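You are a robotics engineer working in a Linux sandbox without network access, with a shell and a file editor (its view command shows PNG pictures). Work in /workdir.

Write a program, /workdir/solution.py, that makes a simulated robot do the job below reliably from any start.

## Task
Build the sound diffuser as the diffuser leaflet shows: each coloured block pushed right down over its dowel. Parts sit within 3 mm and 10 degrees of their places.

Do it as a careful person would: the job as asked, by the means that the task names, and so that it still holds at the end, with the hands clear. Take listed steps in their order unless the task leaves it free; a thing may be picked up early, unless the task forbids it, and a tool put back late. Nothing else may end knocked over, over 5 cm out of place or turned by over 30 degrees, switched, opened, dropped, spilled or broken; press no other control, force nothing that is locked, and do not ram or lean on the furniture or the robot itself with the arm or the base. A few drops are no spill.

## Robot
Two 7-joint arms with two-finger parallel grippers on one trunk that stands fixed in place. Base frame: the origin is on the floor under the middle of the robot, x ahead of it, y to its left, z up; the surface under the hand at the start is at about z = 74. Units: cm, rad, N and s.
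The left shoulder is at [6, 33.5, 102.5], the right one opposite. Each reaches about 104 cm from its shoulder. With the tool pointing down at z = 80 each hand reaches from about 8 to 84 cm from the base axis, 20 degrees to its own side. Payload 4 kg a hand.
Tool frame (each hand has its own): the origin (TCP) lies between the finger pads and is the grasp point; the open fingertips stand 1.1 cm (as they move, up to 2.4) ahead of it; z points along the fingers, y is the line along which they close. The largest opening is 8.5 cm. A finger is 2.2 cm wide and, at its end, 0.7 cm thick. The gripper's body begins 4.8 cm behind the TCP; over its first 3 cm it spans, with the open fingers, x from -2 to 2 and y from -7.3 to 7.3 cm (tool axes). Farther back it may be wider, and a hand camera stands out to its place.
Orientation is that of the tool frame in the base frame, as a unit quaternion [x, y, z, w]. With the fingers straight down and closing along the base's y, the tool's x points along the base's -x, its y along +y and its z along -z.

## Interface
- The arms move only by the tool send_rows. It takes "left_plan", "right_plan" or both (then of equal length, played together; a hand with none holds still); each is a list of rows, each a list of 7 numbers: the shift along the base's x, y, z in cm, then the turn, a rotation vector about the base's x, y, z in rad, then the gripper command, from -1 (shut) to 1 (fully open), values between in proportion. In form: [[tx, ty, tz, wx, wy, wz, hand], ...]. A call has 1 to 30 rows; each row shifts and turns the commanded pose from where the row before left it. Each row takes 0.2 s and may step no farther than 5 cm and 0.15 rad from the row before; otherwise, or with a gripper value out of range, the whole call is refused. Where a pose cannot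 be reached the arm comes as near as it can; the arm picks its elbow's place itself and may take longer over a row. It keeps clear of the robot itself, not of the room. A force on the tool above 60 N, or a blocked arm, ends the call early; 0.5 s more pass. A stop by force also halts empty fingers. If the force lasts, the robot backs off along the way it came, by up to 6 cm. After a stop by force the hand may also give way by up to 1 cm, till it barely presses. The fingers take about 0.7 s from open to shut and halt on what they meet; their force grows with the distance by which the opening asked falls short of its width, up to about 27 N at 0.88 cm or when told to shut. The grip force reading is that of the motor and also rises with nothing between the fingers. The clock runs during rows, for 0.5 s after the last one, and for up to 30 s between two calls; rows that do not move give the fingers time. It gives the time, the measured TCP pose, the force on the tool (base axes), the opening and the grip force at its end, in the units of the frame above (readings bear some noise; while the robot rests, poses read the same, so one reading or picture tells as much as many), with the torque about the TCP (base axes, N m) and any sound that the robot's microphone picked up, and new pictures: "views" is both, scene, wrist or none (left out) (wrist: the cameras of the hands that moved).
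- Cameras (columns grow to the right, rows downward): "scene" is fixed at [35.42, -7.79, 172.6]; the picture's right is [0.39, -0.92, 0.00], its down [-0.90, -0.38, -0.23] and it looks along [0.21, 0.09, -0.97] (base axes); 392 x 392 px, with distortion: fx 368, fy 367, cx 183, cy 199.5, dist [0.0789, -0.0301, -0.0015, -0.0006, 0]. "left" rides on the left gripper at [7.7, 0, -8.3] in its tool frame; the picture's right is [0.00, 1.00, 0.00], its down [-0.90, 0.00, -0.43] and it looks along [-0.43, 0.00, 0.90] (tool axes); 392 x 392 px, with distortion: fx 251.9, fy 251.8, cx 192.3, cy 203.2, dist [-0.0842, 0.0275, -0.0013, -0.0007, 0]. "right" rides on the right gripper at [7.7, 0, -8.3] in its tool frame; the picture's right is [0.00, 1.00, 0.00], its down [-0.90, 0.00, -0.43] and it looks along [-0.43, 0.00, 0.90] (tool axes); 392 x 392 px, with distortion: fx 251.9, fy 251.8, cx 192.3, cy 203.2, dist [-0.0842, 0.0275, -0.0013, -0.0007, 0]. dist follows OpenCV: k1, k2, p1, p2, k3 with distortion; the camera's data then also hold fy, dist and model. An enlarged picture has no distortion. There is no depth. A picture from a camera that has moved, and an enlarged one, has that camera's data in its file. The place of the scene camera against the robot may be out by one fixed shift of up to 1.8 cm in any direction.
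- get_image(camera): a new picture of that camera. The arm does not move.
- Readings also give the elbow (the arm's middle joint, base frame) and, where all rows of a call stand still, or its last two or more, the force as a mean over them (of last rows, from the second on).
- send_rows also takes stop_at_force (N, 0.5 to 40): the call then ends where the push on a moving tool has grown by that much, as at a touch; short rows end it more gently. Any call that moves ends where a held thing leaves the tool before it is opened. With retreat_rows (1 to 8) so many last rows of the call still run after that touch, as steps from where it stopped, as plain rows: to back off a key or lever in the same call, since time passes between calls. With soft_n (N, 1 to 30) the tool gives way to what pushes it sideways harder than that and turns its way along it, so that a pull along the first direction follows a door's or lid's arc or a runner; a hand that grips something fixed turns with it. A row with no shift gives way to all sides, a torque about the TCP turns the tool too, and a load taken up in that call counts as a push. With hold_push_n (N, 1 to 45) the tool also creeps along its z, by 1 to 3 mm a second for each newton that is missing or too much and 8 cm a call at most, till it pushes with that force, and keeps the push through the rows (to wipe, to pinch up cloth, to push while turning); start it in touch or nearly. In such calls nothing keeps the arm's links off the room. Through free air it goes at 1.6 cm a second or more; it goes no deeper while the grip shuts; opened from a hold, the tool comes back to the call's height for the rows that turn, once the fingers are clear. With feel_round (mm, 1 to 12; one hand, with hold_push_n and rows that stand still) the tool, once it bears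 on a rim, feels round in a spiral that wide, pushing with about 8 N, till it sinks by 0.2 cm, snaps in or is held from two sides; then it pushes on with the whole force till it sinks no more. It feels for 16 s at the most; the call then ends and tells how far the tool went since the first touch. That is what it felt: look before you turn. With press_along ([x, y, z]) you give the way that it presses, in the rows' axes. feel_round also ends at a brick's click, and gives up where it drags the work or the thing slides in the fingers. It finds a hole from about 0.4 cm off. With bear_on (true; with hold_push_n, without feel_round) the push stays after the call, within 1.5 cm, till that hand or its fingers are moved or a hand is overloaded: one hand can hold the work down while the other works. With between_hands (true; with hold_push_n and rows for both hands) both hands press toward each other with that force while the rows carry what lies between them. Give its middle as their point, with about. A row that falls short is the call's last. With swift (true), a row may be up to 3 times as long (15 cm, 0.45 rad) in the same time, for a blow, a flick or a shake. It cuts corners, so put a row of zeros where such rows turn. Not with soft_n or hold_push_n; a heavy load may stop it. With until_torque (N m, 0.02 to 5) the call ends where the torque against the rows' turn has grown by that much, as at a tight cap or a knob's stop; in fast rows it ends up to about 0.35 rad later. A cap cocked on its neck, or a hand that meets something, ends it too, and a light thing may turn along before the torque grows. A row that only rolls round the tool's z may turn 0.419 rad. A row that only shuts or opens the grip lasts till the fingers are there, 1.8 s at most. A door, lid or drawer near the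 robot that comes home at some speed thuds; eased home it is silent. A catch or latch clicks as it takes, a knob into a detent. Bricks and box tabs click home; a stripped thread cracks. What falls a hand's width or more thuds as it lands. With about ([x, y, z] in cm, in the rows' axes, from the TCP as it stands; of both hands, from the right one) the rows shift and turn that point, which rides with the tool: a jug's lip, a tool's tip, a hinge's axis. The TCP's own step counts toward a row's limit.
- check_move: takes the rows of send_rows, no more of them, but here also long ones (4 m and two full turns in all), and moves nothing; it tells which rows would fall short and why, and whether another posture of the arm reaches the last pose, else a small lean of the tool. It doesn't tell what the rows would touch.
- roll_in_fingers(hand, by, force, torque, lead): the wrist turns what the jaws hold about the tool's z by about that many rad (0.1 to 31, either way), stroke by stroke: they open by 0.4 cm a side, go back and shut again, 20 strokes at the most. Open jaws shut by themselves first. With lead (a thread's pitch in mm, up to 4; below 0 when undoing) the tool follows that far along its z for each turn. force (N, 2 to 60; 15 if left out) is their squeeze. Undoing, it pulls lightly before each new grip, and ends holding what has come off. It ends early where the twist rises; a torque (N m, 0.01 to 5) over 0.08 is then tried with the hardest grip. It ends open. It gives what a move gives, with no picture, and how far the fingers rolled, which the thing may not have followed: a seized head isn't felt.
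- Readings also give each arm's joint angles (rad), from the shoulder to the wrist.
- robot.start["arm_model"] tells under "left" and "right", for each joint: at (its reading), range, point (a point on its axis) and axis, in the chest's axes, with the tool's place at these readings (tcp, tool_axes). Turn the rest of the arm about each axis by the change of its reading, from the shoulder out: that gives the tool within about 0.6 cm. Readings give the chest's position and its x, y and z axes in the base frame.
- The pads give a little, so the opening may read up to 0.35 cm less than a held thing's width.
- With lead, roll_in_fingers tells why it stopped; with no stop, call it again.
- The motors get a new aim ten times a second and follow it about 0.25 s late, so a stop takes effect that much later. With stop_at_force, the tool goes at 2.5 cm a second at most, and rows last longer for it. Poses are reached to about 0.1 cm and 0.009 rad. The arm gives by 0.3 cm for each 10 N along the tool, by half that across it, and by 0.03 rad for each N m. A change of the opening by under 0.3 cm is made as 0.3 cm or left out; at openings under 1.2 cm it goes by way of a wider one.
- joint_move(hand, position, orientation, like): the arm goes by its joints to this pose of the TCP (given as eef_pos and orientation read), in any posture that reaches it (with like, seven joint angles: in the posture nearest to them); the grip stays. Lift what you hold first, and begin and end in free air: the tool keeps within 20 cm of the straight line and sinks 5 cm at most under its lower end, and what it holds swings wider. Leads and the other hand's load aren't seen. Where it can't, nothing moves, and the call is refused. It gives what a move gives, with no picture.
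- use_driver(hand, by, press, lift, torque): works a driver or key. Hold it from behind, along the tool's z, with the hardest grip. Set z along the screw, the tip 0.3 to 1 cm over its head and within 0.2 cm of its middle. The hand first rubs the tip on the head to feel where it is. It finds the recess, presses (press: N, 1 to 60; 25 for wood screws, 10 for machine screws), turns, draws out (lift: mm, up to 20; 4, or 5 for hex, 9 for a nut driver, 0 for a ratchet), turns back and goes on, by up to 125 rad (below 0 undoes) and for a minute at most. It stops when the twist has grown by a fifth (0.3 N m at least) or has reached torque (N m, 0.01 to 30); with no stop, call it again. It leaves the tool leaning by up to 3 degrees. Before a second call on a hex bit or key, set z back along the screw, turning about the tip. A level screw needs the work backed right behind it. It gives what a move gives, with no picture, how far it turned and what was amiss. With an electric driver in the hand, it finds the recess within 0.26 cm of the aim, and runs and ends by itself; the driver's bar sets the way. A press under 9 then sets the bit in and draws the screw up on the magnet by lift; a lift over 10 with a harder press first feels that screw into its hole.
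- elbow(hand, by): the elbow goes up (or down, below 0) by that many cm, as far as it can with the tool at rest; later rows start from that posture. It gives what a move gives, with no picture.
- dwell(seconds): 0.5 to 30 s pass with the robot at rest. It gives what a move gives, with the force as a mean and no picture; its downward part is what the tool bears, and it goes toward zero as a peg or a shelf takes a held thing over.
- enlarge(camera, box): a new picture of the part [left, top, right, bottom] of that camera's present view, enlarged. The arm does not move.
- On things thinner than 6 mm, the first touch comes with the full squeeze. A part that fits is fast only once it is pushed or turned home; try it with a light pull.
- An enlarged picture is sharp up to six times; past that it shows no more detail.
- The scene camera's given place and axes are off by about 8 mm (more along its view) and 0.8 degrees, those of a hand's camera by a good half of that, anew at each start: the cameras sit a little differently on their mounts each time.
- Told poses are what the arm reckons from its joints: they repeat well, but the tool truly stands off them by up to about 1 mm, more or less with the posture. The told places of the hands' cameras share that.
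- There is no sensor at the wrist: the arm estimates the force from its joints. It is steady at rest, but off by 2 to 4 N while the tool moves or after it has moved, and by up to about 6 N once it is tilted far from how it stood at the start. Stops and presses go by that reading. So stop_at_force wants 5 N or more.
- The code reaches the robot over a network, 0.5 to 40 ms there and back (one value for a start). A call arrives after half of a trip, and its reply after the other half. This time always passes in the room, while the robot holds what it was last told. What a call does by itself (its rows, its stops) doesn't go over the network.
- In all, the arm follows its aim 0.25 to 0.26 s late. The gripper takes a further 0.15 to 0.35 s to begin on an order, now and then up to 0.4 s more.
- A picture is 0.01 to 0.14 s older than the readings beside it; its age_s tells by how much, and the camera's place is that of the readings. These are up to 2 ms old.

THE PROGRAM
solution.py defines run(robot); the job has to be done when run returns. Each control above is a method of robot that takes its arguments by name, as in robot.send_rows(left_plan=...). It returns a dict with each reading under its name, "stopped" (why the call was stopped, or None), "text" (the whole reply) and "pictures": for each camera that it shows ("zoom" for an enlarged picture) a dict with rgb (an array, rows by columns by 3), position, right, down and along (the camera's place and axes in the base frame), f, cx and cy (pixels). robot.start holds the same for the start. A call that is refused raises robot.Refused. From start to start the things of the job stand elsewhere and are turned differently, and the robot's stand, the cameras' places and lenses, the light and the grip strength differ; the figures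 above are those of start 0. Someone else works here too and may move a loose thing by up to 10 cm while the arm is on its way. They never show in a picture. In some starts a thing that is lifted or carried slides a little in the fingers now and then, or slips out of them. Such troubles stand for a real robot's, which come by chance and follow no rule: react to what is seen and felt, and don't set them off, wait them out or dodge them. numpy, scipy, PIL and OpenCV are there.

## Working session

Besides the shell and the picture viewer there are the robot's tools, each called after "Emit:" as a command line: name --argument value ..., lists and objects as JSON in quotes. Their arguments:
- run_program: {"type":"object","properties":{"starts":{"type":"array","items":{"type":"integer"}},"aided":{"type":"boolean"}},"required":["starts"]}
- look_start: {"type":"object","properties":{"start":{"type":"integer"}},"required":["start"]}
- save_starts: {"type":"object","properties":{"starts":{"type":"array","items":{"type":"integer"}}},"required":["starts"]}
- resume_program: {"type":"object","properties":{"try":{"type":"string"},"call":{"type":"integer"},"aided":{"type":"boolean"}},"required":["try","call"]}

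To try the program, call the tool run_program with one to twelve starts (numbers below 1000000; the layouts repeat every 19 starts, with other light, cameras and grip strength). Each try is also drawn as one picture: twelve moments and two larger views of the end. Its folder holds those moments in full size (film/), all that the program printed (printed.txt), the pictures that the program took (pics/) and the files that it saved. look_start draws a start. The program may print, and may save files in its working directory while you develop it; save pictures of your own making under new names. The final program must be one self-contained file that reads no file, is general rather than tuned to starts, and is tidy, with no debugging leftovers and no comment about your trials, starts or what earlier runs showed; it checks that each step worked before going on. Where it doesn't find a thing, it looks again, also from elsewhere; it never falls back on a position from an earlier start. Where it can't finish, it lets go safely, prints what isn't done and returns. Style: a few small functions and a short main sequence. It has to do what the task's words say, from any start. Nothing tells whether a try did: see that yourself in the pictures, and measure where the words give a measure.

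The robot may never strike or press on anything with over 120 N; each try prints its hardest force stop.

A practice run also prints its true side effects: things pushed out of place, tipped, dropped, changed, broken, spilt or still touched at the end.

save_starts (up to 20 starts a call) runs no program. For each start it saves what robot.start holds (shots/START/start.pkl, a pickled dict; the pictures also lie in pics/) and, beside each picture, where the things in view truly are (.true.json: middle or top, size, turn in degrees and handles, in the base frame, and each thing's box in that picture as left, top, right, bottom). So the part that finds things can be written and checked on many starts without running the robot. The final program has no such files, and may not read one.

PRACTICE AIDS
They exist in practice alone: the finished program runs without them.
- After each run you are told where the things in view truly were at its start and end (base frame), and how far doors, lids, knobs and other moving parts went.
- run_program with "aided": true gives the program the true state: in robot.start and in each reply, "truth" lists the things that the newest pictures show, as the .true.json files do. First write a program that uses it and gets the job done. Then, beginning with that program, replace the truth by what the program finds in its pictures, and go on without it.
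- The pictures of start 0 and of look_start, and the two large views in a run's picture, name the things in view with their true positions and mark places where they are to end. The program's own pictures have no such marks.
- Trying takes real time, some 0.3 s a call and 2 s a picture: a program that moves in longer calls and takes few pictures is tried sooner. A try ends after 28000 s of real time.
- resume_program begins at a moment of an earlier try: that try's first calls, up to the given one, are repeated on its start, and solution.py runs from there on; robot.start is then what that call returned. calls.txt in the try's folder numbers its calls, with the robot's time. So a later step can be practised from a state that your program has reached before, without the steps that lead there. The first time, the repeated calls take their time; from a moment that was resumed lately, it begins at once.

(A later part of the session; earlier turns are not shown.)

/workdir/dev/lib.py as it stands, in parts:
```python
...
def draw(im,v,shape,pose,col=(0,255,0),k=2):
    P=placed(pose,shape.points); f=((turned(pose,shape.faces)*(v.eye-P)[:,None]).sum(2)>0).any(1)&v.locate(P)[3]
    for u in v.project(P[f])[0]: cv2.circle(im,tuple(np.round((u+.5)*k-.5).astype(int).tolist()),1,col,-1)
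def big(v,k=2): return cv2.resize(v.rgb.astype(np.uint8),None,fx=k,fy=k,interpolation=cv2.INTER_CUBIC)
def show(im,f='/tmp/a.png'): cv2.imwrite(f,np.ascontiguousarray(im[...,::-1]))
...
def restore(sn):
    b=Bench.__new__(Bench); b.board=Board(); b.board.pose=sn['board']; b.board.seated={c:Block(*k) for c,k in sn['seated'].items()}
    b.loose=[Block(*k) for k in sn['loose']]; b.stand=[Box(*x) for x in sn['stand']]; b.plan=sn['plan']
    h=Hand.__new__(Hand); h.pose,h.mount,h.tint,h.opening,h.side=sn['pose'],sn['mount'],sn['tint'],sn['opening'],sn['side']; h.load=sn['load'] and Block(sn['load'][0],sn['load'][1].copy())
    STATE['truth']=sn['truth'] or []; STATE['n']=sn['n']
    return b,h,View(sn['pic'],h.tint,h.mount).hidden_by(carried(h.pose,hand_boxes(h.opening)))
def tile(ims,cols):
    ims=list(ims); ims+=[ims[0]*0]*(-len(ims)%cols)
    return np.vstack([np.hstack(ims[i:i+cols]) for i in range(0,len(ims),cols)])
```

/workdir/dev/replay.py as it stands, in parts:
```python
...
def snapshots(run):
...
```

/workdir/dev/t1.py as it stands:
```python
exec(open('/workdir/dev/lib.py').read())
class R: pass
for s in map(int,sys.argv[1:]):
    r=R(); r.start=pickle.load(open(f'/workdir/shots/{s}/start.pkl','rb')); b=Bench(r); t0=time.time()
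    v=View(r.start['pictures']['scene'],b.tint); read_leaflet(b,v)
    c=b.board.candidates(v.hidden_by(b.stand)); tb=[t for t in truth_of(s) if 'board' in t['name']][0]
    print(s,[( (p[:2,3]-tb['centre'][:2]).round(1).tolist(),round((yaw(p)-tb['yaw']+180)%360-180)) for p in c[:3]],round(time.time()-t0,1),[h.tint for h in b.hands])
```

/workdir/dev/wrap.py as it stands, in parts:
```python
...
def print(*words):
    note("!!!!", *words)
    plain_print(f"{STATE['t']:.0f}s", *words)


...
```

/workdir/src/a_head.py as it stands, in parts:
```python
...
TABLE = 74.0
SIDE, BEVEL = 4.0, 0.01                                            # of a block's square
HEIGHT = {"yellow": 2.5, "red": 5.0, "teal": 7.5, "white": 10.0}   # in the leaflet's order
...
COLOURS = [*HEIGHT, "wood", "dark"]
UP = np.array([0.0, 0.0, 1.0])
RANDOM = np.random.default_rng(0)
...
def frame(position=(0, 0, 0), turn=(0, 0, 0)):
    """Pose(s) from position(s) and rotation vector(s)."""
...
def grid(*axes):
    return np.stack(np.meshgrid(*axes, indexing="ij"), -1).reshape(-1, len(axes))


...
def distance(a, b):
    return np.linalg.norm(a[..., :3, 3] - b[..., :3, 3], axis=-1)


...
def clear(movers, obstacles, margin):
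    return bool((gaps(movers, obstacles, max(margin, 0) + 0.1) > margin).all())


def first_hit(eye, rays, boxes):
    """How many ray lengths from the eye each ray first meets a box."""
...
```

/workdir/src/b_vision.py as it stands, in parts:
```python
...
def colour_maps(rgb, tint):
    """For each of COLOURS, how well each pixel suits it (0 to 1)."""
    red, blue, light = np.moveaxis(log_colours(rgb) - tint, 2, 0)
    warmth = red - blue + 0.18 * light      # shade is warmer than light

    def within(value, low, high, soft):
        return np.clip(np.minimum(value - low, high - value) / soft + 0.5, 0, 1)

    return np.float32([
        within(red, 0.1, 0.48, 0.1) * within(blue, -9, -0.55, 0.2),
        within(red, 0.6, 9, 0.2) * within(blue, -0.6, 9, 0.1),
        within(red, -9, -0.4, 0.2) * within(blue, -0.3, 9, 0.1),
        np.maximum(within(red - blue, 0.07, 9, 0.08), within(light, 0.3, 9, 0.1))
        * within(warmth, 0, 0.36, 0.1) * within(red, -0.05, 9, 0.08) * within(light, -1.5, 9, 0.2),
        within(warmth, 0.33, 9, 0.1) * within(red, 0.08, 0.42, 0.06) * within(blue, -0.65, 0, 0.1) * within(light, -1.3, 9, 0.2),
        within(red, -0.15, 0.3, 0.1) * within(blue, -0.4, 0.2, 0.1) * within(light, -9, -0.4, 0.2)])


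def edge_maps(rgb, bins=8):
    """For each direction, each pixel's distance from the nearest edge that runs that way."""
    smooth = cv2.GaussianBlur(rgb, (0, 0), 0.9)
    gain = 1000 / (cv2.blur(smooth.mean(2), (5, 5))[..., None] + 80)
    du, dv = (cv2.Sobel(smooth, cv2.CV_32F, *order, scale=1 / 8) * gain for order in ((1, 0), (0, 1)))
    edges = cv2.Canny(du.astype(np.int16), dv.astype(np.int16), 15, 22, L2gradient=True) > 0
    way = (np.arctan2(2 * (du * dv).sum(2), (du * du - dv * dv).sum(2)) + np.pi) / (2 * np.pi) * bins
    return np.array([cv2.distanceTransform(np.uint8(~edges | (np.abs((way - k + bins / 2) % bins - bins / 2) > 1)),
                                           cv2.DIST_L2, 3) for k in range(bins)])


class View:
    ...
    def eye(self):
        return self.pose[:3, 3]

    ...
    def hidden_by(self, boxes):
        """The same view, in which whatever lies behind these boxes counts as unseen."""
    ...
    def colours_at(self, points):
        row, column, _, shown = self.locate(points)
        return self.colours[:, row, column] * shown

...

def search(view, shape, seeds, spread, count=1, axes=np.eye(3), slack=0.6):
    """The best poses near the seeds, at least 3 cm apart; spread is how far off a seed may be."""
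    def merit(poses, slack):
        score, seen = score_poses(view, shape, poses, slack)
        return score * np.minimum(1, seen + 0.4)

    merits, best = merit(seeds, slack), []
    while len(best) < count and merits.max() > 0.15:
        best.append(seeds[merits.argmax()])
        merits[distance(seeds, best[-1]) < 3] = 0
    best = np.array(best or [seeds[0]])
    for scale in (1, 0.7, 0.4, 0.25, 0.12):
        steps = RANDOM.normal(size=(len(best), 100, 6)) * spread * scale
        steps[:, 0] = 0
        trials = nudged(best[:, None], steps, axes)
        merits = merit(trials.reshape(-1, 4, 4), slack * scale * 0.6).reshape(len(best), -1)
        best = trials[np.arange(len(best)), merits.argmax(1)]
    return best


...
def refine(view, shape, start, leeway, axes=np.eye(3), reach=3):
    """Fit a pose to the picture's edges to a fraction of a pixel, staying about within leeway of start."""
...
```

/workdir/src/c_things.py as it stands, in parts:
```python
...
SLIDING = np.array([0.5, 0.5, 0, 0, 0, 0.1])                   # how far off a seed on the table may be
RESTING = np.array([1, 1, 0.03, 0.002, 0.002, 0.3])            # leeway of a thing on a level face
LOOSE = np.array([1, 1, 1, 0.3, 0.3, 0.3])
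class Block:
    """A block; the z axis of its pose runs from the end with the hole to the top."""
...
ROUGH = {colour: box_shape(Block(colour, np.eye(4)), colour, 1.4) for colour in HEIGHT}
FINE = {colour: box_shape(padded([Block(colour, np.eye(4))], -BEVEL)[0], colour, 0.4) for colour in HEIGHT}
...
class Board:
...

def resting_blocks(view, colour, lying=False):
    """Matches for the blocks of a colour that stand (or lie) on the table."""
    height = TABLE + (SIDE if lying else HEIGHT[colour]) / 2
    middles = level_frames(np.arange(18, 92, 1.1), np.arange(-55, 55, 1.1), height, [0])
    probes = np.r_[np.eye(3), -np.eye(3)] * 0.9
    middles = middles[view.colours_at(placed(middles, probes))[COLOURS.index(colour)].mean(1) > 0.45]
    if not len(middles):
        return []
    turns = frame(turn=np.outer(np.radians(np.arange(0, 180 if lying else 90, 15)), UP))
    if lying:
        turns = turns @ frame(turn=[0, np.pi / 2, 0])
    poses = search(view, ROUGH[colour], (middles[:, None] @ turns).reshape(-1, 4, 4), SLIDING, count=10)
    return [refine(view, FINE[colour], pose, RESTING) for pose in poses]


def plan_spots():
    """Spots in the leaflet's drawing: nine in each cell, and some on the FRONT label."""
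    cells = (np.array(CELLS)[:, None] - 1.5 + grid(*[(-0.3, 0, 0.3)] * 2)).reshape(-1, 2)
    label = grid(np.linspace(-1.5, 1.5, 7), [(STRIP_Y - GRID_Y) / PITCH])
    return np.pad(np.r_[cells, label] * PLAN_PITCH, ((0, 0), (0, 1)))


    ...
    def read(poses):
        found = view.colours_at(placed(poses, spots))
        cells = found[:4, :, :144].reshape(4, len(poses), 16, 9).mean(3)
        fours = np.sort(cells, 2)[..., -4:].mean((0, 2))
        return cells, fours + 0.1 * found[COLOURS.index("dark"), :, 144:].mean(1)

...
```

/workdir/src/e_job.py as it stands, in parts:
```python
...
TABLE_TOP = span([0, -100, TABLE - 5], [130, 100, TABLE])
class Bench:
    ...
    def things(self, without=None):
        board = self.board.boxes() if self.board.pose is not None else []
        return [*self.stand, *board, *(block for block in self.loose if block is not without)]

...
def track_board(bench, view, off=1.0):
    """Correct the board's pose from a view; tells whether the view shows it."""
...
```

View /tmp/a.png

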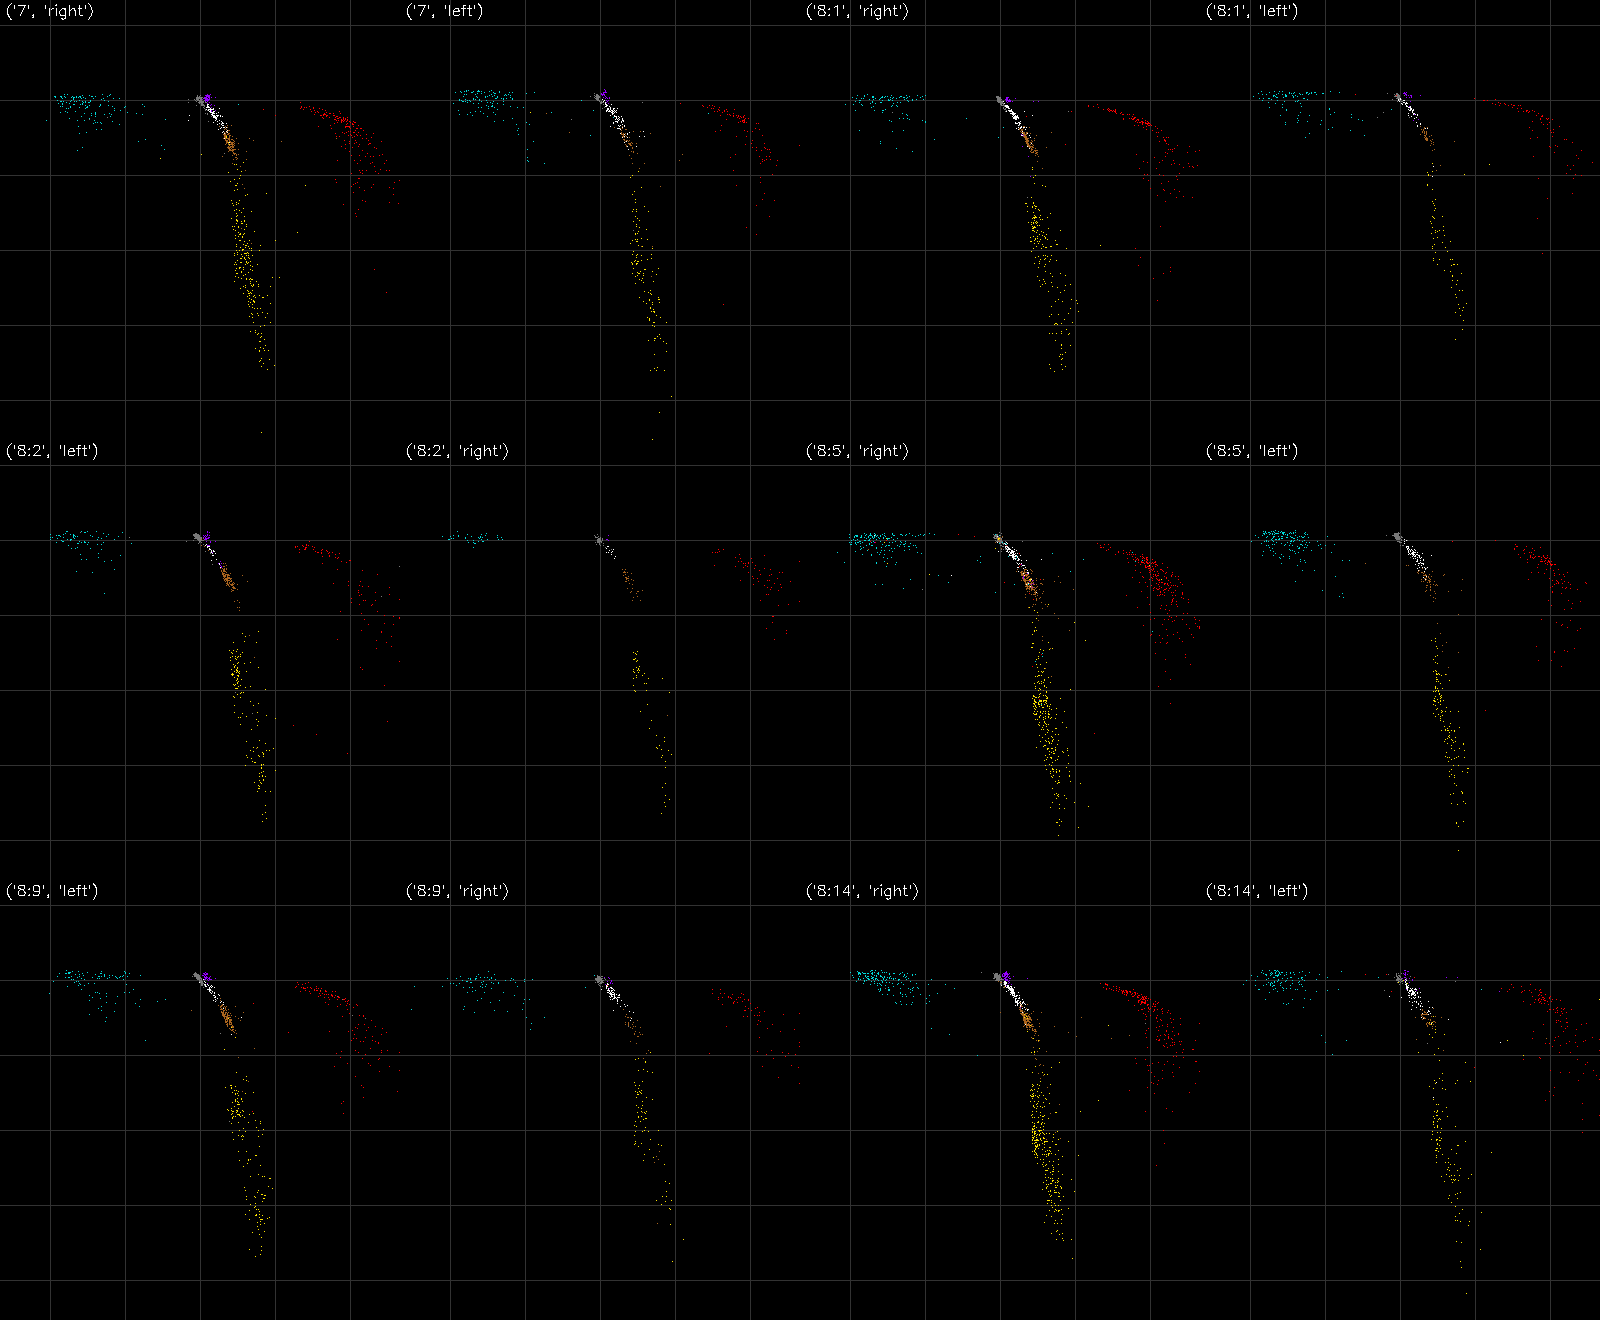

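```bash
cd /workdir; python - <<'E'
s=open('src/b_vision.py').read()
old=s[s.index("    return np.float32([\n        within(red, 0.1"):s.index("def edge_maps")]
new='''    return np.float32([
        within(red, 0.1, 0.32 - 0.16 * blue, 0.1) * within(blue, -9, -0.46, 0.16),
        within(red, 0.42, 9, 0.14) * within(red + 0.5 * blue, 0.33, 9, 0.1),
        within(red, -9, -0.2, 0.14) * within(blue, -0.45, 9, 0.1),
        np.maximum(within(red - blue, 0.07, 9, 0.08), within(light, 0.3, 9, 0.1))
        * within(warmth, 0, 0.39, 0.12) * within(red, -0.05, 9, 0.08) * within(light, -1.5, 9, 0.2),
        within(warmth, 0.26, 9, 0.1) * within(red, 0.06, 0.42, 0.06) * within(blue, -0.65, 0, 0.1) * within(light, -1.3, 9, 0.2),
        within(red, -0.15, 0.3, 0.1) * within(blue, -0.4, 0.2, 0.1) * within(light, -9, -0.3, 0.2)])


'''
s=s.replace(old,new)
s=s.replace('''def search(view, shape, seeds, spread, count=1, axes=np.eye(3), slack=0.6):
    """The best poses near the seeds, at least 3 cm apart; spread is how far off a seed may be."""''','''def search(view, shape, seeds, spread, count=1, axes=np.eye(3), slack=0.6):
    """The best few distinct poses near the seeds; spread is how far off a seed may be."""''')
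s=s.replace("        merits[distance(seeds, best[-1]) < 3] = 0","        merits[(distance(seeds, best[-1]) < 3) & (np.abs(seeds[:, :3, 2] @ best[-1][:3, 2]) > 0.85)] = 0")
open('src/b_vision.py','w').write(s)

s=open('src/c_things.py').read()
old=s[s.index("def resting_blocks"):s.index("def plan_spots")]
new='''def coloured_middles(view, colour, heights, known):
    """Places at these heights where a block would cover a patch of its colour that no known block explains."""
    middles = grid(np.arange(25, 92, 1.1), np.arange(-50, 50, 1.1), heights)
    cover = view.colours_at(middles[:, None] + np.r_[np.eye(3), -np.eye(3)] * 1.1)[COLOURS.index(colour)].mean(1)
    middles, cover = middles[cover > 0.45], cover[cover > 0.45]
    cover[first_hit(view.eye, middles - view.eye, known) < np.inf] = 0
    order = np.argsort(-cover * RANDOM.uniform(0.9, 1, len(cover)))
    return frame(middles[order[cover[order] > 0]])


def attitudes(leans, rolls):
    """Turns of a block: its axis leaning by these angles in all directions, rolled by these angles."""
    return np.array([frame(turn=yaw * UP) @ frame(turn=[0, lean, 0]) @ frame(turn=roll * UP)
                     for lean in leans for roll in rolls
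                     for yaw in np.linspace(0, 2 * np.pi, 1 + int(21 * np.sin(lean)), endpoint=False)])


def block_matches(view, colour, known, tumbled):
    """Matches for blocks of a colour that stand or lie on the table, or that have tumbled into any pose."""
    quarter = np.radians(np.arange(0, 90, 15))
    kinds = [([TABLE + HEIGHT[colour] / 2], attitudes([0], quarter), SLIDING, RESTING, 600),
             ([TABLE + SIDE / 2], attitudes([np.pi / 2], [0]), SLIDING, RESTING, 600)]
    if tumbled:
        kinds.append((np.arange(76, 91, 1.2), attitudes(np.radians([0, 18, 36, 54, 72, 90]), quarter[::2]), TUMBLING, LOOSE, 160))
    matches = []
    for heights, turns, spread, leeway, most in kinds:
        seeds = (coloured_middles(view, colour, heights, known)[:most, None] @ turns).reshape(-1, 4, 4)
        for pose in search(view, ROUGH[colour], seeds, spread, count=12) if len(seeds) else ():
            match = refine(view, FINE[colour], pose, leeway, reach=4)
            matches.append(match._replace(score=match.score - 0.08 * (leeway is LOOSE)))
    return sorted(matches, key=lambda match: -match.score * min(1, match.seen + 0.4))


'''
s=s.replace(old,new)
s=s.replace("RESTING = np.array(","TUMBLING = np.array([0.5, 0.5, 0.5, 0.12, 0.12, 0.12])        # and one in any other pose\nRESTING = np.array(")
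open('src/c_things.py','w').write(s)
E
cat > dev/t5.py <<'E'
# tumbled search on the white block that lies on the build
exec(open('/workdir/dev/lib.py').read())
ims=[]
for sn in snapshots('8:9'):
    if sn['n'] in (357,360,363,366,370,373,376,379):
        b,h,v=restore(sn); track_board(b,v,2.5); t0=time.time()
        known=[Block(k.colour,b.board.pose@k.pose) for k in b.board.seated.values() if k.colour=='white']
        ms=block_matches(v.hidden_by(b.things()),'white',known,True)
        ms=[m for m in ms if clear([Block('white',m.pose)],[TABLE_TOP,*b.things()],-0.7)]
        print(sn['n'],round(time.time()-t0,1),[(round(float(m.score),2),round(float(m.seen),1),m.pose[:3,3].round(1).tolist(),round(np.degrees(np.arccos(abs(m.pose[2,2]))))) for m in ms[:3]])
        im=big(v,1); draw(im,v,FINE['white'],ms[0].pose,k=1); ims.append(im)
print([t for t in sn['truth'] if 'white' in t['name']])
show(tile(ims,4))
E
python dev/t5.py; python dev/t1.py $(seq 0 18) | cut -c1-80
```

```text
 357    0.0 board [-0.716 -0.967  0.009] s0.37 v0.99 at [44.57  9.96 75.19] -93.6 | d [ 0.07 -0.04 -0.11] tilt0
357 1.8 [(0.47, 0.8, [49.0, 16.0, 83.1], 40), (0.37, 1.0, [43.5, 10.3, 86.0], 25), (0.08, 1.0, [42.6, 9.9, 87.5], 29)]
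 360    0.0 board [-0.728 -0.947  0.007] s0.39 v0.98 at [44.55  9.98 75.19] -93.7 | d [ 0.05 -0.02 -0.11] tilt0
360 1.8 [(0.44, 1.0, [48.5, 16.6, 82.8], 39), (0.32, 0.5, [49.2, 23.1, 76.0], 90), (0.32, 0.5, [49.2, 23.1, 76.0], 90)]
 363    0.0 board [-0.718 -0.956  0.006] s0.31 v1.00 at [44.56  9.97 75.19] -93.8 | d [ 0.06 -0.03 -0.11] tilt0
363 1.8 [(0.66, 0.5, [48.3, 20.6, 77.5], 66), (0.34, 0.5, [48.6, 24.2, 76.0], 90), (0.24, 0.6, [49.5, 23.1, 76.0], 90)]
 366    0.0 board [-0.681 -0.964  0.008] s0.29 v0.99 at [44.6   9.96 75.22] -93.7 | d [ 0.1  -0.04 -0.08] tilt0
366 1.8 [(0.37, 1.0, [47.1, 7.8, 86.8], 70), (0.24, 0.9, [46.6, 11.2, 86.9], 84)]
 370    0.0 board [-0.86  -0.941  0.026] s0.46 v0.99 at [44.42  9.99 75.21] -92.6 | d [-0.08 -0.01 -0.09] tilt0
370 1.9 [(0.45, 1.0, [48.5, 16.4, 82.8], 40), (0.29, 0.5, [47.8, 17.6, 84.6], 52), (0.12, 0.6, [54.5, 21.0, 76.0], 90)]
 373    0.0 board [-0.864 -0.954  0.025] s0.37 v0.99 at [44.42  9.97 75.22] -92.7 | d [-0.08 -0.03 -0.08] tilt0
373 1.8 [(0.45, 1.0, [43.9, 10.9, 85.7], 19), (0.29, 0.6, [43.0, -4.2, 76.0], 90), (0.2, 1.0, [41.0, 13.3, 90.8], 18)]
 376    0.0 board [-0.84  -0.917  0.027] s0.31 v0.99 at [44.44 10.01 75.2 ] -92.6 | d [-0.06  0.01 -0.1 ] tilt0
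376 1.7 [(0.27, 1.0, [45.4, 11.4, 85.8], 25), (0.36, 0.3, [35.2, -2.3, 76.0], 90), (0.3, 0.3, [35.5, -2.5, 76.0], 90)]
 379    0.0 board [-0.865 -0.943  0.024] s0.36 v0.97 at [44.42  9.98 75.23] -92.8 | d [-0.08 -0.02 -0.07] tilt0
379 1.7 [(0.33, 0.9, [44.8, 12.2, 83.1], 27), (0.3, 1.0, [46.0, 10.4, 86.9], 39), (0.22, 1.0, [47.6, 12.6, 87.1], 75)]
[{'name': 'white block', 'centre': [47.6, 16.1, 80.2], 'size': [4.0, 4.0, 10.0], 'yaw': -95.0, 'tilt': 1, 'foot_top_z': [75.2, 85.3]}, {'name': 'white block', 'centre': [45.2, 9.3, 83.9], 'size': [4.0, 4.0, 10.0], 'yaw': 44.0, 'tilt': 119, 'foot_top_z': [79.0, 88.7]}, {'name': 'white block', 'centre': [42.5, 3.8, 80.3], 'size': [4.0, 4.0, 10.0], 'yaw': 178.0, 'tilt': 3, 'foot_top_z': [75.2, 85.4]}]
0 [([-0.7, -0.2], 1), ([4.9, -0.6], -179), ([0.1, 0.5], -89)] 1.7 [array([ 0.044
1 [([-0.4, 0.3], 0), ([-0.4, 0.3], 0), ([-1.0, -0.5], 90)] 1.6 [array([ 0.039, -
2 [([-0.8, 1.4], 0), ([-0.8, 1.4], 0), ([-0.0, 0.7], 90)] 1.6 [array([ 0.053, -0
3 [([0.9, -1.1], -1), ([0.9, -1.1], -1), ([0.2, -1.9], 89)] 1.6 [array([ 0.023, 
4 [([0.1, 1.8], 1), ([0.1, 1.8], 1), ([-0.1, 0.4], -179)] 1.6 [array([ 0.066, -0
5 [([-1.6, -1.5], -1), ([2.6, -1.8], -1), ([-3.0, -1.4], 179)] 1.5 [array([ 0.07
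6 [([-0.3, -0.3], -1), ([-0.3, -0.3], -1), ([-1.2, -0.8], 90)] 1.6 [array([-0.02
7 [([-0.1, 0.3], 1), ([0.5, 1.1], -89), ([0.5, 1.1], -89)] 1.6 [array([-0.013, -
8 [([-1.0, -0.6], 0), ([-1.0, -0.6], 0), ([-1.7, -1.3], 90)] 1.6 [array([ 0.029,
9 [([0.8, 1.0], -1), ([0.8, 1.0], -1), ([2.3, 1.0], 179)] 1.6 [array([ 0.064, -0
10 [([-1.4, 1.0], 0), ([-1.4, 1.0], 0), ([-0.7, 0.3], 90)] 1.6 [array([-0.023, -
11 [([-0.2, 1.5], 0), ([-0.2, 1.5], 0), ([0.5, 2.2], -90)] 1.5 [array([ 0.057, -
12 [([0.2, -1.3], -1), ([0.2, -1.3], -1), ([-0.5, -2.0], 90)] 1.5 [array([ 0.025
13 [([-0.5, -0.1], 0), ([-0.5, -0.1], 0), ([0.2, 0.6], -90)] 1.5 [array([ 0.021,
14 [([-0.2, 1.3], -1), ([-0.2, 1.3], -1), ([0.4, 0.6], 89)] 1.6 [array([ 0.052, 
15 [([0.7, 1.2], 0), ([0.1, 0.4], 90), ([0.1, 0.4], 90)] 1.5 [array([-0.006, -0.
16 [([1.3, 0.7], 0), ([-0.1, 0.7], 180), ([-0.1, 0.7], 180)] 1.5 [array([ 0.056,
17 [([1.9, 0.6], -1), ([1.9, 0.6], -1), ([0.4, 0.7], 179)] 1.5 [array([ 0.048, -
18 [([0.0, -0.3], 0), ([0.0, -0.3], 0), ([0.7, -1.0], 90)] 1.5 [array([ 0.053, -
```

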